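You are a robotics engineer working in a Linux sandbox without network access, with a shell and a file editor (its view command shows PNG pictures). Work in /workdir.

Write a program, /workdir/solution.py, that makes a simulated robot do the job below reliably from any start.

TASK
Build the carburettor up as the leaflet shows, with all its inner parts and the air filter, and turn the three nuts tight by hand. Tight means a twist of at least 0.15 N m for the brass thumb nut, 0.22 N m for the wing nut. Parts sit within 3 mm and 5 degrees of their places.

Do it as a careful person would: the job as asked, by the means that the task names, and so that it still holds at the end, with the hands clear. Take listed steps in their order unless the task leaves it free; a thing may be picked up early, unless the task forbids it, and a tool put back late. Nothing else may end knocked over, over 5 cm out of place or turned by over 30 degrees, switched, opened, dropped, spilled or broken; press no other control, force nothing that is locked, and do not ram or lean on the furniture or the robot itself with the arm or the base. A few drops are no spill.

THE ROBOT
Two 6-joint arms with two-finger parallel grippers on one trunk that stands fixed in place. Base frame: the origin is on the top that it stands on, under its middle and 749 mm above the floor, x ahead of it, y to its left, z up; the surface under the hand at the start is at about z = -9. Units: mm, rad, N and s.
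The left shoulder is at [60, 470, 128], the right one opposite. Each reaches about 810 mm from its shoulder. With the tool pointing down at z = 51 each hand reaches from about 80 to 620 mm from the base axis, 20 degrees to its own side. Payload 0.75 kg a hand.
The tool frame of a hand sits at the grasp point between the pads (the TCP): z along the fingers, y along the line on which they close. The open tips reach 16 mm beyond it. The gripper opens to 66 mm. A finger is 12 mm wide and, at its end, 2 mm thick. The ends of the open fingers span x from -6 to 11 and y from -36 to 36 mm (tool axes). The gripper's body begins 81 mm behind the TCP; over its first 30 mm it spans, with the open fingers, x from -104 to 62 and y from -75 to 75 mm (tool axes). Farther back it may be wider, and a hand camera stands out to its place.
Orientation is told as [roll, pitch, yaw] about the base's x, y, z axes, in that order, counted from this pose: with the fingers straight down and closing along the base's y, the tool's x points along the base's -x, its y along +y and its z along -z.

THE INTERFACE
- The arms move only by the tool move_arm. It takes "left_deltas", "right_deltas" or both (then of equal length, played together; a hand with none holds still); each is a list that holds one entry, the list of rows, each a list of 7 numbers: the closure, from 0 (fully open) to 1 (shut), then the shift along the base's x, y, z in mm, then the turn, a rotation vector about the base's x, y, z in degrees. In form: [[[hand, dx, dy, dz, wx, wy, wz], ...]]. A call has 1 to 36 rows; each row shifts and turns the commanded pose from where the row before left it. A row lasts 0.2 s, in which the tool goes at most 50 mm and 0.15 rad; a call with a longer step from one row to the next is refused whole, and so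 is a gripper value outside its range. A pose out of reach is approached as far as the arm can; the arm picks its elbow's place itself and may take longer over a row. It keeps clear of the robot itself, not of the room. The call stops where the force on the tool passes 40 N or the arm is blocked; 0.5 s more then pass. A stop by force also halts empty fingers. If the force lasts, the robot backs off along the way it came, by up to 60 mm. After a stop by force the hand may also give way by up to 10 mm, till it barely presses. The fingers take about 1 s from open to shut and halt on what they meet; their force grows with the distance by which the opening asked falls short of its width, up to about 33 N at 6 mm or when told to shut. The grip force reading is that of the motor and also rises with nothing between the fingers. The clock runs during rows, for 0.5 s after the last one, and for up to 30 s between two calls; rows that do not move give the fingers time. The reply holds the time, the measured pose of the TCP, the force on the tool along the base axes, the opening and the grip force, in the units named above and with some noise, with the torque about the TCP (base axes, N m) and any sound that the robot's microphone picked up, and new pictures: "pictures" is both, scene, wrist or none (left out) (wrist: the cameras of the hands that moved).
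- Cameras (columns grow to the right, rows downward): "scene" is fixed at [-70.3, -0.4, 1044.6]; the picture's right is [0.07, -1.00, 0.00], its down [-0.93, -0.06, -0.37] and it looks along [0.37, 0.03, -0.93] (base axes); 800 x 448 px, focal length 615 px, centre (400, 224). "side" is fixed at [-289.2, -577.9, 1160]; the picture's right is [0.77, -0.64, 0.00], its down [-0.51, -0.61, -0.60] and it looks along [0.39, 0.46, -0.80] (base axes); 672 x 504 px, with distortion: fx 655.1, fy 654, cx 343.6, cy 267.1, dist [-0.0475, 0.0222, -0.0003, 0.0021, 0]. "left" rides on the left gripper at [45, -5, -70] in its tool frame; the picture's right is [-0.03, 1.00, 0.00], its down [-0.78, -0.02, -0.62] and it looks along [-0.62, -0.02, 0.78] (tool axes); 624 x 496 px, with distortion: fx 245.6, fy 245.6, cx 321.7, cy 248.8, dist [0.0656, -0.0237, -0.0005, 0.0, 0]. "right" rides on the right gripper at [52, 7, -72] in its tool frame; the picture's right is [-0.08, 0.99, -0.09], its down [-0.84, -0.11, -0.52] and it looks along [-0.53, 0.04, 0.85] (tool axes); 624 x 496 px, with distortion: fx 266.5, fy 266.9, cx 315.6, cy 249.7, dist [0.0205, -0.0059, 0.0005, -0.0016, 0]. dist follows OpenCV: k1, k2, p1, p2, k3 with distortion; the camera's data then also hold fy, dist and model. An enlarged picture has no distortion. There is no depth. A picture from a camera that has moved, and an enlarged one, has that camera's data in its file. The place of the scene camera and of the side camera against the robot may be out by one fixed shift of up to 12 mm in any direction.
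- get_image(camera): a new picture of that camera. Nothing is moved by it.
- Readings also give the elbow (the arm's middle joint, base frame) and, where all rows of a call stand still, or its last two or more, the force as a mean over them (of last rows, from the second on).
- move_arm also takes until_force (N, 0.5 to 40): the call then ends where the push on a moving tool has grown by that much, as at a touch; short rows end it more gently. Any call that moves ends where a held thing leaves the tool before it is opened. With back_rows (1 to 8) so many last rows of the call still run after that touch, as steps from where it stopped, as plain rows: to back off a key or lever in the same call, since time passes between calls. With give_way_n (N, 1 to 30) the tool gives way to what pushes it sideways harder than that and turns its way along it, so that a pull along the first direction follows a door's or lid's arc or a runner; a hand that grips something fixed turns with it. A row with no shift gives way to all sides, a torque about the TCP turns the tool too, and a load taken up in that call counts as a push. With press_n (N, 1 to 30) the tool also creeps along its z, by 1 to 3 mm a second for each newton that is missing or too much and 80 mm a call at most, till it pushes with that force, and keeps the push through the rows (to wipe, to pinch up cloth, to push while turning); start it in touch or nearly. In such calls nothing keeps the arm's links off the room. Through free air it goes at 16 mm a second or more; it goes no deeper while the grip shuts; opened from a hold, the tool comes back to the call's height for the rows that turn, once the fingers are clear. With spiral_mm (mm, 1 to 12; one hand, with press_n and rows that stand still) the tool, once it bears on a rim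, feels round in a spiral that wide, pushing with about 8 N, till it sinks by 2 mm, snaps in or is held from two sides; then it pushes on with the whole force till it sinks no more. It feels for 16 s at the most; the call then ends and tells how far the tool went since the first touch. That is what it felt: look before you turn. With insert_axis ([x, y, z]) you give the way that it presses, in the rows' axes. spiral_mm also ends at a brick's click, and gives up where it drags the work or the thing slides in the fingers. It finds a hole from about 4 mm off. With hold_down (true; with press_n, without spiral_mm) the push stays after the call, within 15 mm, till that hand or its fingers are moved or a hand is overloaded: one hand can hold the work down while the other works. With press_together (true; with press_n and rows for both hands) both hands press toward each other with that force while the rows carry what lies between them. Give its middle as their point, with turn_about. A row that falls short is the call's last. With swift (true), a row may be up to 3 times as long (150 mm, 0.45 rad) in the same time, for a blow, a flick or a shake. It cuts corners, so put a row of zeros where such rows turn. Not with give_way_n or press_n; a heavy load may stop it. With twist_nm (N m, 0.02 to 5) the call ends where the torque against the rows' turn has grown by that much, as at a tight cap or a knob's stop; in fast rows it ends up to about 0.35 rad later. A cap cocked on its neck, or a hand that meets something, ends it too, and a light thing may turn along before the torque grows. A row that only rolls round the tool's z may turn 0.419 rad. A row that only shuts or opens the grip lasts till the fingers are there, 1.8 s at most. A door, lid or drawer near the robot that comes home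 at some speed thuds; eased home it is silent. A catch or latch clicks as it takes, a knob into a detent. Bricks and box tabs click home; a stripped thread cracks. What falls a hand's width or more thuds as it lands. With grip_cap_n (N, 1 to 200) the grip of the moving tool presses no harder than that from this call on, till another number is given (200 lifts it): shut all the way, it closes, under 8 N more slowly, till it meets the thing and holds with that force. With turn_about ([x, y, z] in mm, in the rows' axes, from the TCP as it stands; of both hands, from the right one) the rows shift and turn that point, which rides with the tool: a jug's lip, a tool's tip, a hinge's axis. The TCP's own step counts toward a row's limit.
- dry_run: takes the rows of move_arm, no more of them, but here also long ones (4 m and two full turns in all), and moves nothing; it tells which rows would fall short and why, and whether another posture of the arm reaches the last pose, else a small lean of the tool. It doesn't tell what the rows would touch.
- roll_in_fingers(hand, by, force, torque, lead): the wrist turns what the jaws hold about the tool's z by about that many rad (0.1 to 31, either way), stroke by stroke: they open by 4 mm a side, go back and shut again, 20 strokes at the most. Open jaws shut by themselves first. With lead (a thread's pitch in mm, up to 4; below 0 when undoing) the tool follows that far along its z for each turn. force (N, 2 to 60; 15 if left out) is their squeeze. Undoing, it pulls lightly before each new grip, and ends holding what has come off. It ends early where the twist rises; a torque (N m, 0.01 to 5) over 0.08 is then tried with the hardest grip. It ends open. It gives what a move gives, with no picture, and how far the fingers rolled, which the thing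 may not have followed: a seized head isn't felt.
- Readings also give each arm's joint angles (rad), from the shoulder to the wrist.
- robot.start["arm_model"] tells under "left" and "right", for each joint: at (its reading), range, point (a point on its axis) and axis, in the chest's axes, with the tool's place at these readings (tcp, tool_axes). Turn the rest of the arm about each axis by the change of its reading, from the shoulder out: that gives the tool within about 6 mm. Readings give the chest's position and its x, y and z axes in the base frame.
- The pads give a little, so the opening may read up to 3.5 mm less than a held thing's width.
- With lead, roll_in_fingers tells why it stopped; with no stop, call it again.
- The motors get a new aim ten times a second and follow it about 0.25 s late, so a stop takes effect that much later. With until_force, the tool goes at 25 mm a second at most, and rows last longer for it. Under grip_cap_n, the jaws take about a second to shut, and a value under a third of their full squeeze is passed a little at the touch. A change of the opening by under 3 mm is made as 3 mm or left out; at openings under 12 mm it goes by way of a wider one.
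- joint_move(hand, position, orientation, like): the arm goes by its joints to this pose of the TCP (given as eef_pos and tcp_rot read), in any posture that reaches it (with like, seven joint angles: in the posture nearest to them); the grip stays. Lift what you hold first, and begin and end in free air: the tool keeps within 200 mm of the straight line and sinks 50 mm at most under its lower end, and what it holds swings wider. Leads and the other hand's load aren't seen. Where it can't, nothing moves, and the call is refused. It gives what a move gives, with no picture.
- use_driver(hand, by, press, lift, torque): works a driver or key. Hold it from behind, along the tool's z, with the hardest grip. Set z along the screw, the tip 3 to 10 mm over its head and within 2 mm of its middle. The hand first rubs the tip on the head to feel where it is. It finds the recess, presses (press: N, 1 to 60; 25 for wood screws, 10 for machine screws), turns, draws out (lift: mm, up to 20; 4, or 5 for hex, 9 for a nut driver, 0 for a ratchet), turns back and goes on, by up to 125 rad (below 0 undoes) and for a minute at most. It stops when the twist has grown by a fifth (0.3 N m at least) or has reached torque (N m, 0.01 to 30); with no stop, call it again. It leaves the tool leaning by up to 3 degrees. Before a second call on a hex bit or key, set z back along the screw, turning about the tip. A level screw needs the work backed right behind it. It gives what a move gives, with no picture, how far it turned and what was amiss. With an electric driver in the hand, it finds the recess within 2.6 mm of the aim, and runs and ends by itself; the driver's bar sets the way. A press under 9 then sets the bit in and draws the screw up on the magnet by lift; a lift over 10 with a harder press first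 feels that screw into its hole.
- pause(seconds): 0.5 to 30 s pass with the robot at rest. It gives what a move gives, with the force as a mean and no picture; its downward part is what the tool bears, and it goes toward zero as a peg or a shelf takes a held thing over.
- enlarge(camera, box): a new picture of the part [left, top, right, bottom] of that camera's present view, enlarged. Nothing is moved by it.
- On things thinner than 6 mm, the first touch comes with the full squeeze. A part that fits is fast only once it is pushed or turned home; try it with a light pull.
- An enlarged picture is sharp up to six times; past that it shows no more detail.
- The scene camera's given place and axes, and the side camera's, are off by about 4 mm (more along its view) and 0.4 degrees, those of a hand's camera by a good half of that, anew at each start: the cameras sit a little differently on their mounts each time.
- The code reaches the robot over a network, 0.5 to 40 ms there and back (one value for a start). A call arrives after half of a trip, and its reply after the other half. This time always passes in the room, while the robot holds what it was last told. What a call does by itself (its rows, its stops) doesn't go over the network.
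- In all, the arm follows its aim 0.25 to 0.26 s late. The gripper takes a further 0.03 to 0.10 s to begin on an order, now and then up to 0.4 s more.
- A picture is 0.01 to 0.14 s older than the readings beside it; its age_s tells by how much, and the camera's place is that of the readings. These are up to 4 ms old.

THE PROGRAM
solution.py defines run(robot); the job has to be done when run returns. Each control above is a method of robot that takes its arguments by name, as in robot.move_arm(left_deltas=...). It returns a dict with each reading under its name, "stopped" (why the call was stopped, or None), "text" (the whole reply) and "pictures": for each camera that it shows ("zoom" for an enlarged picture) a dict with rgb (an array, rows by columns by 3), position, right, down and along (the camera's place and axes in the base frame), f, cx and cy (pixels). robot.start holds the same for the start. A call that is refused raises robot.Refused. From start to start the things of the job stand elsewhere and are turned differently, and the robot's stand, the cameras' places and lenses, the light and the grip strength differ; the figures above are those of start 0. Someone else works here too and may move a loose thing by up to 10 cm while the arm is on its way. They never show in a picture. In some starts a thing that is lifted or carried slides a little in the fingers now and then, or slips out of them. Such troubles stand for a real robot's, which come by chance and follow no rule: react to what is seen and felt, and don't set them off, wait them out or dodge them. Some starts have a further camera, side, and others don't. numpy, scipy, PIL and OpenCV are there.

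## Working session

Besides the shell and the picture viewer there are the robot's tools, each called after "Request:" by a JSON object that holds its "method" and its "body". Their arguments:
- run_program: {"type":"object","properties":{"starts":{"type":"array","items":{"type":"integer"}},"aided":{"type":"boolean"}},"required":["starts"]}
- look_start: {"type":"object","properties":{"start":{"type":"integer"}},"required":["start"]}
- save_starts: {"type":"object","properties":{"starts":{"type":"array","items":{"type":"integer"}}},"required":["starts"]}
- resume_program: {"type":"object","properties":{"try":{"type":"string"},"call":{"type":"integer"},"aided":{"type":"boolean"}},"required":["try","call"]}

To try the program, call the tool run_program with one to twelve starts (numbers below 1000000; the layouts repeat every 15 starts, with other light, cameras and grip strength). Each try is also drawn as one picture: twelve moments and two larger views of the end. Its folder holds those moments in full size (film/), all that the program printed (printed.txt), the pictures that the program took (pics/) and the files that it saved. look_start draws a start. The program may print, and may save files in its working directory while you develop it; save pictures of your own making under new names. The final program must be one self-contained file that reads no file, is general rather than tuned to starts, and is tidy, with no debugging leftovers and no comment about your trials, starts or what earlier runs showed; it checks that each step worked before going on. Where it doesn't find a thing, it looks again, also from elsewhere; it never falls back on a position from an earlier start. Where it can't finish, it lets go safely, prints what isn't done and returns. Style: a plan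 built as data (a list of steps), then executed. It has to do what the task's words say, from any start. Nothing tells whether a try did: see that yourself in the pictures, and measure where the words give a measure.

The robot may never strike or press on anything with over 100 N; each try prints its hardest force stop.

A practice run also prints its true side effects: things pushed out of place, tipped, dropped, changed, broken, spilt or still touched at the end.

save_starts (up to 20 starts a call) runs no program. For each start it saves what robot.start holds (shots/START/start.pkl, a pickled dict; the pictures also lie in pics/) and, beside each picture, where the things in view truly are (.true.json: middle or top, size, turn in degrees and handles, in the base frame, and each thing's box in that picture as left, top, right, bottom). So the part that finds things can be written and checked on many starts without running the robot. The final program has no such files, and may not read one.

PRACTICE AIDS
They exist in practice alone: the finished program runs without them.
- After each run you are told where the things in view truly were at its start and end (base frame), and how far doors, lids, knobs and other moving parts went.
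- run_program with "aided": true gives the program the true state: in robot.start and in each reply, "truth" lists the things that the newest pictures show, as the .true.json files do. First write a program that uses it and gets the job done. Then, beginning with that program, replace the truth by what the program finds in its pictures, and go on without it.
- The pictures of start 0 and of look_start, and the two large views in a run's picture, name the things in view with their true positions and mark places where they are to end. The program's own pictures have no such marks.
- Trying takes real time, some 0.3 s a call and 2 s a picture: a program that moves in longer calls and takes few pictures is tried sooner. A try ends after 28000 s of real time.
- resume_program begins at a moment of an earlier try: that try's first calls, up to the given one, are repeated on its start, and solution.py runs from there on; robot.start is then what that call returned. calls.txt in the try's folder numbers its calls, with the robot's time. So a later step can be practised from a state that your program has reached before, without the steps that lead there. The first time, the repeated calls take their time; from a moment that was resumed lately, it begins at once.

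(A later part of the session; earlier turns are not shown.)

```bash
cd /workdir && ls && wc -l src/* && cat src/10_geometry.py src/15_kinematics.py
```

```text
build.py
dev
exp.py
lg
m.py
pics
runs
sh.py
shots
solution.py
src
src_bak1
start0
tm.py
v
   102 src/10_geometry.py
    50 src/15_kinematics.py
   227 src/20_shapes.py
    95 src/25_parts.py
   230 src/30_vision.py
    72 src/35_search.py
   116 src/40_calibration.py
   204 src/50_arm.py
   217 src/60_bench.py
   196 src/70_planning.py
   124 src/75_scout.py
   393 src/80_job.py
    37 src/90_plan.py
  2063 total
"""Builds up the carburettor from its leaflet with the two arms.

Every part is a small edge model. The fixed cameras find the parts, the hand cameras measure
them, and pictures of the carburettor's body tell where each hand truly is. PLAN, at the end of
this file, lists the steps; run() executes them and checks each one before it goes on.
"""
from contextlib import suppress
from dataclasses import dataclass, field, replace
from functools import cached_property, partial
from itertools import islice
from operator import attrgetter, itemgetter

import cv2
import numpy as np
from scipy.linalg import block_diag
from scipy.spatial.transform import Rotation

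# ---------------------------------------------------------------------------------------------
# Poses: 4 x 4 matrices, in mm and rad
# ---------------------------------------------------------------------------------------------

DEG = np.pi / 180
norm = np.linalg.norm


def pose(place=(0, 0, 0), turn=(0, 0, 0)):
    """A pose from a place and a rotation vector or matrix."""
    turn = np.asarray(turn, float)
    out = np.eye(4)
    out[:3, :3] = turn if turn.ndim == 2 else cv2.Rodrigues(turn)[0]
    out[:3, 3] = place
    return out


def upright(x=0.0, y=0.0, z=0.0, yaw=0.0):
    return pose((x, y, z), (0, 0, yaw))


def inverse(frame):
    return pose(-frame[:3, :3].T @ frame[:3, 3], frame[:3, :3].T)


def apply(frame, points):
    return np.asarray(points, float) @ frame[:3, :3].T + frame[:3, 3]


def nudged(frame, change):
    """The frame shifted by change[:3] and turned about its own origin by change[3:]."""
    return pose(frame[:3, 3] + change[:3], pose(turn=change[3:6])[:3, :3] @ frame[:3, :3])


def difference(goal, frame):
    """The change that nudges the frame to the goal."""
    turn = Rotation.from_matrix(goal[:3, :3] @ frame[:3, :3].T).as_rotvec()
    return np.r_[goal[:3, 3] - frame[:3, 3], turn]


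def scaled(frame, scale):
    return pose(frame[:3, 3] * scale, frame[:3, :3])


def raised(frame, height):
    return upright(z=height) @ frame


def yaw_of(frame):
    return np.arctan2(-frame[0, 1], frame[1, 1])


def lean_of(frame):
    return np.arccos(np.clip(frame[2, 2], -1, 1))


def wrap(angle):
    return (angle + np.pi) % (2 * np.pi) - np.pi


def unit(vectors):
    return vectors / np.maximum(norm(vectors, axis=-1, keepdims=True), 1e-9)


def turn_between(first, second):
    """The shortest rotation vector that takes one unit vector to another."""
    axis = np.cross(first, second)
    return unit(axis) * np.arctan2(norm(axis), np.dot(first, second))


def at_height(points, z):
    return np.c_[points, np.full(len(points), z)]


def lattice(*halves_and_steps):
    """The points of a regular grid around zero, from a half width and a step for each axis."""
    axes = [np.arange(-int(half / step + 1e-6), half / step + 1e-6) * step for half, step in halves_and_steps]
    return np.stack(np.meshgrid(*axes), -1).reshape(-1, len(axes))


def spread_over(count, most):
    """At most so many indices, evenly spread."""
    return np.linspace(0, count - 1, min(count, most)).astype(int)


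# ---------------------------------------------------------------------------------------------
# Kinematics of the two arms
# ---------------------------------------------------------------------------------------------

SHOULDERS = {"left": np.array([60.0, 470, 128]), "right": np.array([60.0, -470, 128])}
LINKS = [((0, 0, 0), 2), ((0, 0, 0), 1), ((59.55, 0, 300), 1),
         ((200, 0, 0), 0), ((100, 0, 0), 1), ((70, 0, 0), 0)]
FLANGE = pose((129.8, 0, 0), (0, np.pi / 2, 0))
JOINT_RANGE = np.array([[-2.6, -1.7, -1.48, -2.0, 0.35, -2.98], [2.6, 1.16, 1.5, 2.0, 2.14, 2.98]])
FINGERS_DOWN = pose(turn=(0, np.pi, 0))


def link_frames(side, joints):
    """The frames of the six joints, and last that of the tool."""
    frames = [pose(SHOULDERS[side])]
    for (offset, axis), angle in zip(LINKS, joints):
        frames.append(frames[-1] @ pose(offset, np.eye(3)[axis] * angle))
    return frames[1:] + [frames[-1] @ FLANGE]


def tool_at(side, joints):
    return link_frames(side, joints)[-1]


def jacobian(side, joints, point=(0, 0, 0)):
    """How each joint (the columns) shifts this point of the tool, and turns the tool."""
    *frames, tool = link_frames(side, joints)
    axes = np.array([frame[:3, axis] for frame, (_, axis) in zip(frames, LINKS)])
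    return np.c_[np.cross(axes, apply(tool, point) - np.array(frames)[:, :3, 3]), axes].T


def joints_for(side, tool):
    """The joint angles for this pose of the tool; past its reach, those of the stretched arm."""
    x, y, z = tool[:3, 3] - 199.8 * tool[:3, 2] - SHOULDERS[side]
    upper, fore = np.hypot(59.55, 300), 300
    span = np.clip(norm((x, y, z)), 50, upper + fore - 0.01)
    heading, rise = np.arctan2(y, x), np.arctan2(z, np.hypot(x, y))
    lift = rise + np.arccos((upper ** 2 + span ** 2 - fore ** 2) / (2 * upper * span))
    dip = np.arccos((fore ** 2 + span ** 2 - upper ** 2) / (2 * fore * span)) - rise
    shoulder = np.arctan2(300, 59.55) - lift
    wrist = (upright(yaw=heading) @ pose(turn=(0, dip, 0)))[:3, :3].T @ tool[:3, :3] @ FLANGE[:3, :3].T
    return np.array([heading, shoulder, dip - shoulder, np.arctan2(wrist[1, 0], -wrist[2, 0]),
                     np.arccos(np.clip(wrist[0, 0], -1, 1)), np.arctan2(wrist[0, 1], wrist[0, 2])])


def read_pose(reading, side):
    turn = Rotation.from_euler("xyz", reading[side + "_tcp_rot"]).as_matrix()
    return pose(reading[side + "_eef_pos"], turn) @ FINGERS_DOWN
```

```bash
cd /workdir && cat src/20_shapes.py src/25_parts.py
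```

```text
# ---------------------------------------------------------------------------------------------
# Shapes: parts are stacks of prisms whose outlines and holes are boxes with round corners
# ---------------------------------------------------------------------------------------------


@dataclass(frozen=True)
class Outline:
    half_x: float
    half_y: float
    corner: float = 0.0
    x: float = 0.0
    y: float = 0.0

    def distance(self, points):
        """How far the points lie outside (negative: inside)."""
        u = np.abs(points[..., 0] - self.x) - self.half_x + self.corner
        v = np.abs(points[..., 1] - self.y) - self.half_y + self.corner
        return corner_distance(u, v) - self.corner

    def samples(self):
        """Points along the outline, and their outward normals."""
        if self.corner == self.half_x:
            angles = np.linspace(0, 2 * np.pi, int(17 * self.corner ** 0.5), endpoint=False)
            normals = np.c_[np.cos(angles), np.sin(angles)]
            return normals * self.corner + (self.x, self.y), normals
        points, normals = [], []
        for nx, ny in (1, 0), (0, 1), (-1, 0), (0, -1):
            half = (self.half_y if nx else self.half_x) - self.corner
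            count = int(1 + 6 * half ** 0.5)
            for along in (np.arange(count) * 2 + 1 - count) / count * half:
                points.append((nx * self.half_x + ny * along, ny * self.half_y + nx * along))
                normals.append((nx, ny))
        return np.array(points) + (self.x, self.y), np.array(normals, float)


def corner_distance(u, v):
    return np.hypot(np.maximum(u, 0), np.maximum(v, 0)) + np.minimum(np.maximum(u, v), 0)


def circle(radius, x=0.0, y=0.0):
    return Outline(radius, radius, radius, x, y)


def pair(radius, x, y):
    return circle(radius, -x, y), circle(radius, x, y)


@dataclass
class Prism:
    bottom: float
    top: float
    outline: Outline
    holes: tuple = ()
    bevel: float = 0.0
    blind: bool = False
    frame: np.ndarray = field(default_factory=pose)

    @cached_property
    def local(self):
        return np.linalg.inv(self.frame)

    @cached_property
    def rims(self):
        """Per edge sample: place, direction, and the normals of the two faces that meet there."""
        b, root = self.bevel, 0.5 ** 0.5
        corners = [(b, 0, (0, 1), (root, root)), (0, b, (root, root), (1, 0))]
        rows = []
        for shape in (self.outline, *self.holes):
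            points, normals = shape.samples()
            normals = normals if shape is self.outline else -normals
            along = at_height(normals[:, ::-1] * (-1, 1), 0)
            ends = (self.top, 1), (self.bottom, -1)
            for z, up in ends[:1] if self.blind and shape is not self.outline else ends:
                for inset, drop, *faces in corners if b else [(0, 0, (0, 1), (1, 0))]:
                    faces = [at_height(normals * out, rise * up) for out, rise in faces]
                    rows.append([at_height(points - normals * inset, z - up * drop), along, *faces])
        return np.concatenate(rows, axis=1)

    @cached_property
    def core(self):
        """Points spread through the material."""
        shape, half = self.outline, (self.top - self.bottom) / 2
        points = lattice((shape.half_x, shape.half_x / 12), (shape.half_y, shape.half_y / 12),
                         (half, 0.6 * half + 0.01)) + (shape.x, shape.y, self.bottom + half)
        depth = self.depth(points)
        points = points[depth > min(2.0, 0.6 * depth.max())]
        count = int(3 + (shape.half_x * shape.half_y) ** 0.5)
        return apply(self.frame, points[spread_over(len(points), count)])

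    def depth(self, points):
        """How far the points lie inside the material, seen along the prism."""
        depth = -self.outline.distance(points)
        for hole in self.holes:
            depth = np.minimum(depth, hole.distance(points))
        return depth

    def distance(self, points):
        points = apply(self.local, points)
        beyond = np.maximum(points[:, 2] - self.top, self.bottom - points[:, 2])
        return corner_distance(-self.depth(points), beyond)

    def edges(self, eye):
        """The edge samples that face the eye: places, directions and which are silhouette."""
        eye = apply(self.local, eye)
        points, along, first, second = self.rims
        facing = sum(((eye - points) * face).sum(1) > 0 for face in (first, second))
        points, along, outer = points[facing > 0], along[facing > 0], facing[facing > 0] == 1
        shape = self.outline
        to_eye = eye[:2] - (shape.x, shape.y)
        if shape.corner == shape.half_x < norm(to_eye) and self.top - self.bottom > 4:
            heights = np.arange(self.bottom + self.bevel + 0.7, self.top - self.bevel, 1.2)
            for side in -1, 1:
                angle = np.arctan2(*to_eye[::-1]) + side * np.arccos(shape.corner / norm(to_eye))
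                foot = shape.x + shape.corner * np.cos(angle), shape.y + shape.corner * np.sin(angle)
                points = np.r_[points, [(*foot, z) for z in heights]]
                along = np.r_[along, [(0, 0, 1)] * len(heights)]
                outer = np.r_[outer, [True] * len(heights)]
        return apply(self.frame, points), along @ self.frame[:3, :3].T, outer

    def hides(self, points, eye, margin):
        """Which points the prism, grown by the margin, hides from the eye."""
        points, shape = apply(self.local, points), self.outline
        rays = unit(apply(self.local, eye) - points)
        margin -= 0.05 + 0.55 * self.bevel
        rise = np.where(np.abs(rays[:, 2]) < 1e-6, 1e-6, rays[:, 2])
        ends = (np.array([[self.bottom - margin], [self.top + margin]]) - points[:, 2]) / rise
        flat = np.maximum(norm(rays[:, :2], axis=1), 1e-6)
        middle = (((shape.x, shape.y) - points[:, :2]) * rays[:, :2]).sum(1) / flat ** 2
        half = (np.hypot(shape.half_x, shape.half_y) - 0.41 * shape.corner + margin) / flat
        first = np.maximum(np.maximum(ends.min(0), middle - half), 0)
        last = np.minimum(ends.max(0), middle + half)
        hidden = first < last
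        steps = np.linspace(first[hidden], last[hidden], 7)[..., None]
        hidden[hidden] = (self.depth(points[hidden] + steps * rays[hidden]) > -margin).any(0)
        return hidden


def tube(bottom, top, radius, bore=0.0, bevel=0.0, frame=pose()):
    return Prism(bottom, top, circle(radius), (circle(bore),) if bore else (), bevel, frame=frame)


def moved(prisms, frame):
    return [replace(prism, frame=frame @ prism.frame) for prism in prisms]


@dataclass
class Solid:
    """Prisms at the size that the parts have at this start."""
    prisms: list
    scale: float = 1.0

    @cached_property
    def skin(self):
        points = np.concatenate([apply(prism.frame, prism.rims[0]) for prism in self.prisms])
        return points[spread_over(len(points), 200)] * self.scale

    @cached_property
    def core(self):
        return np.concatenate([prism.core for prism in self.prisms]) * self.scale

    @cached_property
    def middle(self):
        return (self.skin.min(0) + self.skin.max(0)) / 2

    @cached_property
    def radius(self):
        return norm(self.skin - self.middle, axis=1).max()

    def distance(self, frame, points):
        """How far each point is from the solid; exact up to 40 mm."""
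        points = apply(inverse(frame), points)
        out = norm(points - self.middle, axis=1) - self.radius
        near = out < 40
        if near.any():
            local = points[near] / self.scale
            out[near] = self.scale * np.min([prism.distance(local) for prism in self.prisms], axis=0)
        return out

    def eye(self, frame, picture):
        return apply(inverse(frame), picture.eye) / self.scale

    def hides(self, frame, picture, points, margin=0.0):
        local, eye = apply(inverse(frame), points) / self.scale, self.eye(frame, picture)
        return np.any([prism.hides(local, eye, margin) for prism in self.prisms], axis=0)

    def edges(self, frame, picture):
        """The edge samples in view, in the base frame: places, directions and weights."""
        found = [prism.edges(self.eye(frame, picture)) for prism in self.prisms]
        points, along, outer = map(np.concatenate, zip(*found))
        points = apply(frame, points * self.scale)
        seen = ~self.hides(frame, picture, points)
        return points[seen], along[seen] @ frame[:3, :3].T, np.where(outer[seen], 1.0, 0.5)


@dataclass
class Hand:
    """The gripper in the tool's frame, opened this far."""
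    gap: float

    # Sections through a finger: z, x from and to, y from and to (outwards from the gap).
    SECTIONS = [(16, -1.7, 8.45, 0, 1.3), (-20, -10.1, 18.55, 1.3, 8.4),
                (-40, -15, 24.2, 2, 17), (-52, -18, 27.5, 2.4, 50)]
    # Points that fill the camera and the gripper's body.
    CAMERA = lattice((24, 12), (34, 17), (22, 22)) + (60, 0, -78)
    BODY = lattice((83, 83 / 3), (75, 25), (40, 40)) + (-21, 0, -121)

    @cached_property
    def fingers(self):
        """The corners, by finger and section."""
        corners = np.array([[(far, inner, z), (near, inner, z), (near, outer, z), (far, outer, z)]
                            for z, far, near, inner, outer in self.SECTIONS]) + (0, self.gap / 2, 0)
        return np.array([corners, corners * (1, -1, 1)])

    @cached_property
    def finger_skin(self):
        rings = np.concatenate([self.fingers, (self.fingers + np.roll(self.fingers, 1, 2)) / 2], 2)
        lower = np.linspace(rings[:, 0], rings[:, 1], 10)
        return np.r_[lower.reshape(-1, 3), rings[:, 2:].reshape(-1, 3)]

    def edges(self, frame, picture):
        ends = [(finger[0, 0], finger[0, 1]) for finger in self.fingers]
        ends += [(finger[0, k], finger[1, k]) for finger in self.fingers for k in range(3)]
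        points = np.concatenate([np.linspace(*line, 22)[1:-1] for line in ends])
        along = np.repeat([unit(last - first) for first, last in ends], 20, axis=0)
        return apply(frame, points), along @ frame[:3, :3].T, np.ones(len(points))


# ---------------------------------------------------------------------------------------------
# The parts, at scale 1: z up from the foot (the body: from its top face), x along the body
# ---------------------------------------------------------------------------------------------

ROUND = 24
FIRM = 200.0


@dataclass
class Grip:
    """Where the fingertips hold a part. They close along its y, turned by yaw."""
    width: float
    z: float
    x: float = 0.0
    y: float = 0.0
    yaw: float = 0.0
    room: float = 7.0
    cost: float = 0.0


@dataclass(eq=False)
class Kind:
    """turns: how many ways round it looks the same. mark: a round feature to search for first."""
    name: str
    colours: str
    prisms: list
    grips: list = ()
    turns: int = ROUND
    mark: list = None
    mark_play: float = 3.0
    twin_marks: bool = False
    levels: tuple = (0,)
    squeeze: float = FIRM
    push: float = 0.0
    twist: float = 0.0
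    weight: float = 0.03


ALONG_X, ALONG_Y = (0, np.pi / 2, 0), (np.pi / 2, 0, 0)
DECK, CHAMBER, HORN = Outline(69, 49, 8), Outline(38.1, 15.1, y=29), upright(y=-25)

BODY = Kind("body", "grey", [
    Prism(-30, 0, DECK, (*pair(18.15, 23, -25), *pair(8.4, 53, -9), *pair(4.3, 12, 1), CHAMBER), blind=True),
    *[Prism(0, 25.7, stud) for stud in pair(2.95, 57, 34)], Prism(-70, -67, Outline(80, 60.8))],
    turns=1, mark=[Prism(0, 0, circle(18.15, 23, -25))], mark_play=4, twin_marks=True, levels=(70,))
CHOKE = Kind("choke tube", "grey", [tube(0, 30, 17.6, 14.2, 0.75)], [Grip(35.2, 22)])
BOOSTER = Kind("booster venturi", "brass", [
    tube(5, 15, 17.6, 13, 0.65), tube(2, 14.5, 6, 3.9), tube(0, 5, 13.6, 11),
    *[Prism(11, 13.4, Outline(3.3, 1.1, x=9.5), frame=upright(yaw=k * 120 * DEG)) for k in range(3)]],
    [Grip(35.2, 8)], turns=3, mark=[tube(5, 15, 17.6, 13)])
EMULSION = Kind("emulsion tube", "brass", [tube(0, 25.6, 4), tube(25.6, 37, 6, 0, 0.8)],
                [Grip(12, 29.5)])
SPRING = Kind("pump spring", "grey", [tube(0, 16, 7.75, 5.65)], [Grip(15.5, 11)], squeeze=15)
PLUNGER = Kind("pump plunger", "grey brass", [tube(0, 9.1, 7.6, 0, 0.65), tube(12, 21, 6, 0, 0.65)],
               [Grip(12, 14)], push=13)
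STRAINER = Kind("fuel strainer", "white", [tube(0, 25.4, 7.3), tube(25.4, 36, 7.85, 0, 0.5)],
                [Grip(15.7, 29.5)], squeeze=12)
FLOAT = Kind("float", "brass", [
    tube(-35.9, 18.5, 13.9, 0, 1.9, pose((0, 0, 15.5), ALONG_X) @ np.diag([1.1, 1, 1, 1])),
    Prism(21.7, 22.8, Outline(7.7, 7.9, x=26.2)), tube(-13.4, 13.4, 1.25, frame=pose((33.9, 0, 23), ALONG_Y))],
    [Grip(27.4, 12, x=-3)], turns=1, mark=[Prism(15, 16, circle(13.9, -9))], mark_play=16, squeeze=15)
GASKET = Kind("gasket", "green", [
    Prism(0, 1.6, DECK, (*pair(18.4, 23, -25), *pair(8.75, 53, -9), *pair(6.6, 12, 1),
                         *pair(3.55, 57, 34), CHAMBER))],
    [Grip(21, -3, x=side * 23, y=3.4, room=5) for side in (-1, 1)],
    turns=1, mark=[Prism(0, 1.6, circle(18.4, 23, -25))], mark_play=6, twin_marks=True, levels=(11, 0),
    squeeze=12)
COVER = Kind("top cover", "grey", [
    Prism(0, 11.9, DECK, (*pair(18.8, 23, -25), *pair(9, 53, -9), *pair(3.5, 57, 34))),
    Prism(11.9, 15, Outline(40.4, 18.2, y=28.6)), Prism(11.9, 17, circle(60.8), pair(18.8, 23, 0), frame=HORN),
    tube(17, 22, 44, 42.3, frame=HORN), Prism(17, 35, Outline(3, 19.5), frame=HORN),
    tube(34, 76.2, 2.95, 0, 1, HORN)],
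    [Grip(39, 25, y=-25), Grip(6, 23, y=-15, yaw=np.pi / 2, cost=0.5)],
    turns=1, mark=[tube(17, 17, 60.8, frame=HORN), tube(22, 22, 43, frame=HORN)], mark_play=5, weight=0.3)
THUMB_NUT = Kind("thumb nut", "brass", [tube(0, 5.4, 6.8, 3.3), tube(5.4, 18.3, 9.85, 3.3)],
                 [Grip(19.4, 9)], twist=0.15)
FILTER = Kind("filter element", "orange brass",
              [tube(0, 3.3, 59.5, 45.5), tube(3.3, 33.7, 59.4, 47.4), tube(33.7, 38, 59.5, 45.5)],
              [Grip(14, 24, y=52.5)], squeeze=15)
LID = Kind("filter lid", "grey",
           [tube(0, 5, 44), tube(5, 6.2, 62), tube(6.2, 16.9, 18.9, 0, 1.5), tube(16.9, 16.9, 3.8)], [Grip(37.4, 9.5)])
WING_NUT = Kind("wing nut", "grey", [
    tube(0, 9.9, 7.4, 3.35, 0.6),
    *[Prism(-3.5, 3.5, Outline(6.1, 1.45), frame=upright(yaw=yaw) @ pose((10.4, 0, 10), (0, -0.95, 0)))
      for yaw in (0, np.pi)]],
    [Grip(14.8, 3.5)], turns=2, mark=[tube(0, 9.9, 7.4, 3.35)], twist=0.22)

RACK_SLOTS = [(EMULSION, upright(-55, 0, 4)), (EMULSION, upright(-19, 0, 4)),
              (SPRING, upright(19, 0, 4)), (PLUNGER, upright(57, 0, 4))]
RACK = Kind("rack", "wood", [
    Prism(0, 4, Outline(81.5, 14.7)),
    Prism(4, 9.7, Outline(72, 14.7), (circle(5, -55), circle(5, -19), circle(8.6, 19), circle(8.8, 57)))],
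    turns=1, mark=[tube(9, 10, 12)], mark_play=60)
```

```bash
cd /workdir && cat src/30_vision.py src/35_search.py
```

```text
# ---------------------------------------------------------------------------------------------
# Vision
# ---------------------------------------------------------------------------------------------

SECTORS = 16


def camera_pose(data):
    axes = Rotation.from_matrix(np.array([data["right"], data["down"], data["along"]]).T)
    return pose(data["position"], axes.as_matrix())


class Picture:
    """A picture without distortion, and the pose that its camera is thought to have."""

    def __init__(self, data, frame):
        self.rgb = np.ascontiguousarray(data["rgb"], np.uint8)
        self.focal = np.array([data["f"], data.get("fy", data["f"])])
        self.centre = np.array([data["cx"], data["cy"]]) - 0.5
        self.size = np.array(self.rgb.shape[1::-1])
        self.frame, self.from_body = frame, None
        self.masked = np.zeros(self.rgb.shape[:2], np.uint8)

    @property
    def eye(self):
        return self.frame[:3, 3]

    def project(self, points):
        local = (points - self.eye) @ self.frame[:3, :3]
        return local[..., :2] / np.maximum(local[..., 2:], 1.0) * self.focal + self.centre

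    def on_level(self, pixels, z):
        """Where the rays through these pixels meet the level z."""
        rays = at_height((np.atleast_2d(pixels) - self.centre) / self.focal, 1) @ self.frame[:3, :3].T
        return self.eye + rays * (z - self.eye[2]) / np.minimum(rays[:, 2:], -1e-3)

    def pixels_per_mm(self, point):
        return self.focal[0] / max((point - self.eye) @ self.frame[:3, 2], 30.0)

    def cells(self, pixels):
        """Row and column of each pixel, and whether the picture shows the scene there."""
        cells = np.rint(pixels).astype(np.int32)
        inner = np.clip(cells, 2, self.size - 3)
        rows, columns = inner[..., 1], inner[..., 0]
        return rows, columns, (cells == inner).all(-1) & (self.masked[rows, columns] == 0)

    def mask(self, corners):
        """Hides the convex thing with these corners from all searches."""
        if ((corners - self.eye) @ self.frame[:3, 2]).min() > 5:
            hull = cv2.convexHull(self.project(corners).astype(np.int32))
            cv2.fillConvexPoly(self.masked, hull, 1)
            cv2.polylines(self.masked, [hull], True, 1, 7)

    def normals(self, points, along):
        return unit(self.project(points + 0.1 * along) - self.project(points))[:, ::-1] * (1, -1)

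    @cached_property
    def smooth(self):
        return cv2.GaussianBlur(self.rgb.astype(np.float32), (0, 0), 1.0)

    @cached_property
    def grain(self):
        first, second = self.smooth[::3, 2::3], self.smooth[::3, :-2:3]
        return np.clip(np.median(norm(first - second, axis=2) / (first.mean(2) + 12) ** 0.5), 0.07, 0.24)

    def noise(self, colours):
        """How large a gradient the grain alone makes among these colours."""
        return self.grain * (colours.mean(-1) + 12) ** 0.5

    @cached_property
    def edge_distances(self):
        """For each direction of an edge's normal, the distance to the nearest such edge."""
        dx, dy = (cv2.Sobel(self.smooth, cv2.CV_32F, *order) / 4 for order in ((1, 0), (0, 1)))
        cosine, sine = (dx * dx - dy * dy).sum(2), 2 * (dx * dy).sum(2)
        angle = np.arctan2(sine, cosine) / 2
        clear = 20 * np.hypot(sine, cosine) ** 0.5 / self.noise(self.smooth)
        edges = cv2.Canny(np.int16(clear * np.cos(angle)), np.int16(clear * np.sin(angle)),
                          20 * 2.8, 20 * 5, L2gradient=True)
        sector = np.where(edges, np.rint(angle / np.pi * SECTORS) % SECTORS, 255).astype(np.uint8)
        others = [~np.isin(np.arange(256), np.arange(k - 1, k + 2) % SECTORS) for k in range(SECTORS)]
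        return np.array([cv2.convertScaleAbs(cv2.distanceTransform(
            cv2.LUT(sector, np.uint8(other)), cv2.DIST_L2, 3)) for other in others])

    @cached_property
    def colours(self):
        """Generous masks of the colours that the parts and the bench have."""
        red, green, blue = cv2.split(np.log(self.smooth + 10))
        red, blue = red - green, blue - green
        return {
            "green": red < -0.17,
            "grey": (red > -0.17) & (red < 0.17) & (blue - red > -0.33),
            "white": (red > -0.17) & (blue > -0.35) & (green > np.median(green[::5, ::5]) + 0.15),
            "paper": (red > -0.17) & (green > np.median(green[::5, ::5]) - 0.6),
            "brass": (red > -0.12) & (blue - red < -0.28) & (blue + red < -0.05),
            "orange": red > 0.2,
            "wood": red > 0.1,
        }

    def share(self, points, colours):
        """The share of the points (the last but one axis) that show one of these colours."""
        rows, columns, seen = self.cells(self.project(points))
        matches = np.any([self.colours[name][rows, columns] for name in colours.split()], axis=0)
        return np.where(seen, matches, 0.3).mean(-1)

    def crossings(self, pixels, normals, reach):
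        """Offsets and strengths of the edges met along each normal."""
        steps = np.arange(-reach - 2, reach + 3)
        lines = pixels[:, None] + steps[:, None] * normals[:, None]
        sideways = normals[:, None, ::-1] * (1, -1)
        left, middle, right = (
            cv2.remap(self.smooth, (lines + k * sideways).astype(np.float32), None,
                      cv2.INTER_LINEAR, borderMode=cv2.BORDER_REPLICATE) for k in (-1.5, 0, 1.5))
        mean = (left + middle + right) / 3
        across = norm(mean[:, 2:] - mean[:, :-2], axis=2)
        before, here, after = across[:, :-2], across[:, 1:-1], across[:, 2:]
        clear = here / self.noise(mean[:, 2:-2])
        slanted = norm(right - left, axis=2)[:, 2:-2] > 0.75 * here
        peak = (here > before) & (here >= after) & (clear > 2.2) & ~slanted
        fine = np.where(peak, (after - before) / np.maximum(4 * here - 2 * (before + after), 1e-6), 0)
        return steps[2:-2] + fine, np.where(peak, clear ** 2 / (clear ** 2 + 36), 0)


@dataclass
class Fit:
    """A pose, the share of the model's edges that the picture bears out, and the covariance."""
    frame: np.ndarray
    support: float = 0.0
    spread: np.ndarray = None


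def sharpness(picture, frame):
    """How closely, in pixels, a model's edge is expected to lie on the picture's."""
    return max(0.8, 0.12 * picture.pixels_per_mm(frame[:3, 3]))


def edge_samples(solid, frame, picture, others, span):
    """For each edge sample: the picture's edges beside it, and how it moves with the pose."""
    points, along, weights = solid.edges(frame, picture)
    pixels, normals = picture.project(points), picture.normals(points, along)
    seen = picture.cells(pixels)[2]
    for other, place in others:
        seen &= ~other.hides(place, picture, points, 0.5)
    shift = np.stack([((picture.project(points + 0.05 * axis) - pixels) * normals).sum(1) / 0.05
                      for axis in np.eye(3)], axis=1)
    slopes, sharp = np.c_[shift, np.cross(points - frame[:3, 3], shift)], sharpness(picture, frame)
    offsets, strengths = picture.crossings(pixels, normals, span)
    return offsets[seen] / sharp, strengths[seen], slopes[seen] / sharp, weights[seen], pixels[seen], seen


def align(offsets, strengths, slopes, weights, prior, wanted):
    """The change that puts edge samples on the picture's edges, with a narrowing tolerance.

    The prior pulls the change towards wanted. Returns the change, the share of the samples
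    that lie on an edge and their information.
    """
    change = np.zeros(6)
    for width in np.r_[np.geomspace(max(offsets.max() / 2.5, 1), 1, 8), 1, 1]:
        likely = strengths * np.exp(-0.5 * ((offsets - (slopes @ change)[:, None]) / width) ** 2)
        total = likely.sum(1)
        targets = (likely * offsets).sum(1) / (total + 1e-9)
        trust = weights * total / (total + 0.15)
        weighted = slopes.T * trust / (4 * width ** 2)
        change = np.linalg.solve(weighted @ slopes + prior, weighted @ targets + prior @ wanted)
    return change, 1.15 * trust.sum() / weights.sum(), weighted @ slopes


def fit(solid, frame, pictures, doubt, reach=2.0, others=(), centre=None):
    """Refines the solid's pose in some pictures.

    doubt holds the deviations allowed from centre (else from frame), in shift and turn.
    reach is how far, in mm, edges are sought; others are (solid, pose) that may hide it.
    """
    centre = frame if centre is None else centre
    prior, first = np.diag(np.power(doubt, -2.0)), pictures[0]
    for span in np.array([1, 0.4, 0]) * reach * first.pixels_per_mm(frame[:3, 3]):
        span = int(max(span, 3 * sharpness(first, frame) + 1))
        found = [edge_samples(solid, frame, picture, others, span) for picture in pictures]
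        *samples, pixels, seen = map(np.concatenate, zip(*found))
        if len(pixels) < 20:
            return Fit(centre)
        change, support, information = align(*samples, prior, difference(centre, frame))
        frame = nudged(frame, change)
    breadth = (np.linalg.eigvalsh(np.cov(pixels.T))[0] + 1) ** 0.5
    ray = np.r_[frame[:3, 3] - first.eye, 0, 0, 0] * 0.4 / breadth
    spread = 3 * np.linalg.inv(information + 3 * prior) + np.outer(ray, ray)
    return Fit(frame, support * min(1.0, len(pixels) / min(80, len(seen) / 3)), spread)


def edge_scores(solid, frame, shifts, picture, tolerance, others=()):
    """How well the solid's edges lie on the picture's, for each shift of the frame."""
    points, along, weights = solid.edges(frame, picture)
    for other, place in others:
        seen = ~other.hides(place, picture, points)
        points, along, weights = points[seen], along[seen], weights[seen]
    if len(points) < 10:
        return np.zeros(len(shifts))
    normals = picture.normals(points, along)
    sectors = np.rint(np.arctan2(normals[:, 1], normals[:, 0]) / np.pi * SECTORS).astype(int) % SECTORS
    tolerance = max(tolerance * picture.pixels_per_mm(frame[:3, 3]), 2.0)
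    scores, kept = np.zeros(len(shifts)), np.arange(len(shifts))
    for most, survivors in (31, len(shifts)), (150, 20 + len(shifts) // 20):
        kept, some = np.argsort(-scores)[:survivors], spread_over(len(points), most)
        rows, columns, seen = picture.cells(picture.project(points[some] + shifts[kept, None]))
        right, crosswise = (np.maximum(1 - picture.edge_distances[k, rows, columns] / tolerance, 0)
                            for k in (sectors[some], sectors[some] - SECTORS // 2))
        scores[:] = 0
        scores[kept] = np.where(seen, right - 0.3 * crosswise, 0.15) @ weights[some] / weights[some].sum()
    return scores


def peaks(scores, places, count, apart):
    """The indices of the best places that lie so far apart."""
    scores, chosen = np.array(scores, float), []
    while len(chosen) < count and len(scores) and scores.max() > 0:
        chosen.append(scores.argmax())
        scores[norm(places - places[chosen[-1]], axis=1) < apart] = 0
    return chosen


def locate(solid, frames, pictures, radius, doubt, others=(), rise=0.0, step=1.0):
    """The best fit of the solid within a radius and a rise of any of these poses."""
    shifts, starts = lattice((radius, step), (radius, step), (rise, 1.5 * step)), []
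    for frame in frames:
        scores = sum(edge_scores(solid, frame, shifts, picture, 1.3 * step, others) for picture in pictures)
        starts += [(scores[k], pose(shifts[k]) @ frame, frame) for k in peaks(scores, shifts, 3, 1.6 * step)]
    starts.sort(key=itemgetter(0), reverse=True)
    fits = [fit(solid, start, pictures, doubt, 1.3 * step, others, frame) for _, start, frame in starts[:3]]
    return max(fits, key=attrgetter("support"), default=Fit(frames[0]))


def ways_round(kind, step):
    """Turns about z that together show a part of this kind every way round."""
    whole = 2 * np.pi / kind.turns
    return [upright(yaw=yaw) for yaw in ([0] if kind.turns == ROUND else np.arange(0, whole, step))]


def on_bench(picture, middles, radius):
    """How much of a ring around each point shows the bench's green."""
    return picture.share(middles[..., None, :] + at_height(circle(0.25).samples()[1], 0) * radius, "green")


def likeness(kind, solid, found, picture):
    """How far a fit looks like this kind, by its edges, its colour and its surroundings."""
    plain = edge_scores(solid, found.frame, np.zeros((1, 3)), picture, 1.0)[0]
    share = picture.share(apply(found.frame, solid.core), kind.colours)
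    around = on_bench(picture, apply(found.frame, solid.middle), solid.radius + 6)
    return (found.support + plain) / 2 * min(1.0, 0.4 + share) * min(1.0, 0.7 + around)


def marks_in(picture, kind, mark, places, count):
    """The places at which the picture is most like the kind's round mark."""
    shares = picture.share(places[:, None] + mark.core[spread_over(len(mark.core), 8)], kind.colours)
    if kind.twin_marks:
        shares[:] = 1
    places, shares = places[shares > 0.35], shares[shares > 0.35]
    if not kind.twin_marks:
        shares *= np.minimum(1, 0.25 + on_bench(picture, places + mark.middle, mark.radius + 12))
    patches = np.rint(places[:, :2] / (0.2 * picture.eye[2])) @ (1, 1000)
    scores = np.zeros(len(places))
    for patch in np.unique(patches):
        some = patches == patch
        middle = places[some].mean(0)
        scores[some] = edge_scores(mark, pose(middle), places[some] - middle, picture, 2.5)
    return places[peaks((scores + 0.1) * np.minimum(1, 0.2 + shares), places, count, 10 + kind.mark_play)]


def candidates(picture, kind, scale, area, count=8):
    """Where the picture may show this kind standing on the area's points: (likeness, pose)."""
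    solid, mark = Solid(kind.prisms, scale), Solid(kind.mark or kind.prisms, scale)
    places = area + (0, 0, kind.levels[0] * scale) - mark.middle * (1, 1, 0)
    places = places[picture.cells(picture.project(places + mark.middle))[2]]
    step = np.clip(solid.radius / 25, 1.5, 3)
    shifts = lattice((kind.mark_play, step), (kind.mark_play, step), (0, 1))
    pivots = [pose(-mark.middle * (side, 1, 1)) for side in (1, -1)[:1 + kind.twin_marks]]
    for place in marks_in(picture, kind, mark, places, count):
        frames = [pose(place + mark.middle) @ turn @ pivot
                  for turn in ways_round(kind, 3 * step / solid.radius) for pivot in pivots]
        scores = np.array([edge_scores(solid, frame, shifts, picture, 1.7 * step) for frame in frames])
        starts = [raised(pose(shifts[scores[k].argmax()]) @ frames[k], (level - kind.levels[0]) * scale)
                  for k in np.argsort(-scores.max(1))[:3] for level in kind.levels]
        fits = [fit(solid, start, [picture], [9, 9, 2, 0.02, 0.02, 0.1], 3 * step) for start in starts]
        yield max(((likeness(kind, solid, one, picture), one.frame) for one in fits), key=itemgetter(0))


def stitched(whole, tiles):
    """One sharp picture from a whole view and enlarged pieces of it, each with its own exposure."""
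    zoom = tiles[0]["f"] / whole["f"]
    canvas = cv2.resize(np.ascontiguousarray(whole["rgb"], np.uint8), None, fx=zoom, fy=zoom)
    for tile in tiles:
        k = tiles[0]["f"] / tile["f"]
        corner = zoom * np.array([whole["cx"], whole["cy"]]) - k * np.array([tile["cx"], tile["cy"]])
        left, top = np.ceil(np.maximum(corner, 0)).astype(int)
        height, width = (k * np.array(tile["rgb"].shape[:2])).astype(int) - 2
        piece = canvas[top:top + height, left:left + width]
        shift = corner - (left, top) + (k - 1) / 2
        sharp = cv2.warpAffine(np.float32(tile["rgb"]), np.c_[k * np.eye(2), shift], piece.shape[1::-1],
                               borderMode=cv2.BORDER_REPLICATE)
        gain = (cv2.blur(np.float32(piece), (81, 81)) + 1) / (cv2.blur(sharp, (81, 81)) + 1)
        piece[:] = np.clip(sharp * gain, 0, 255)
    return {"rgb": canvas, **{key: zoom * whole[key] for key in ("f", "cx", "cy")}}
```

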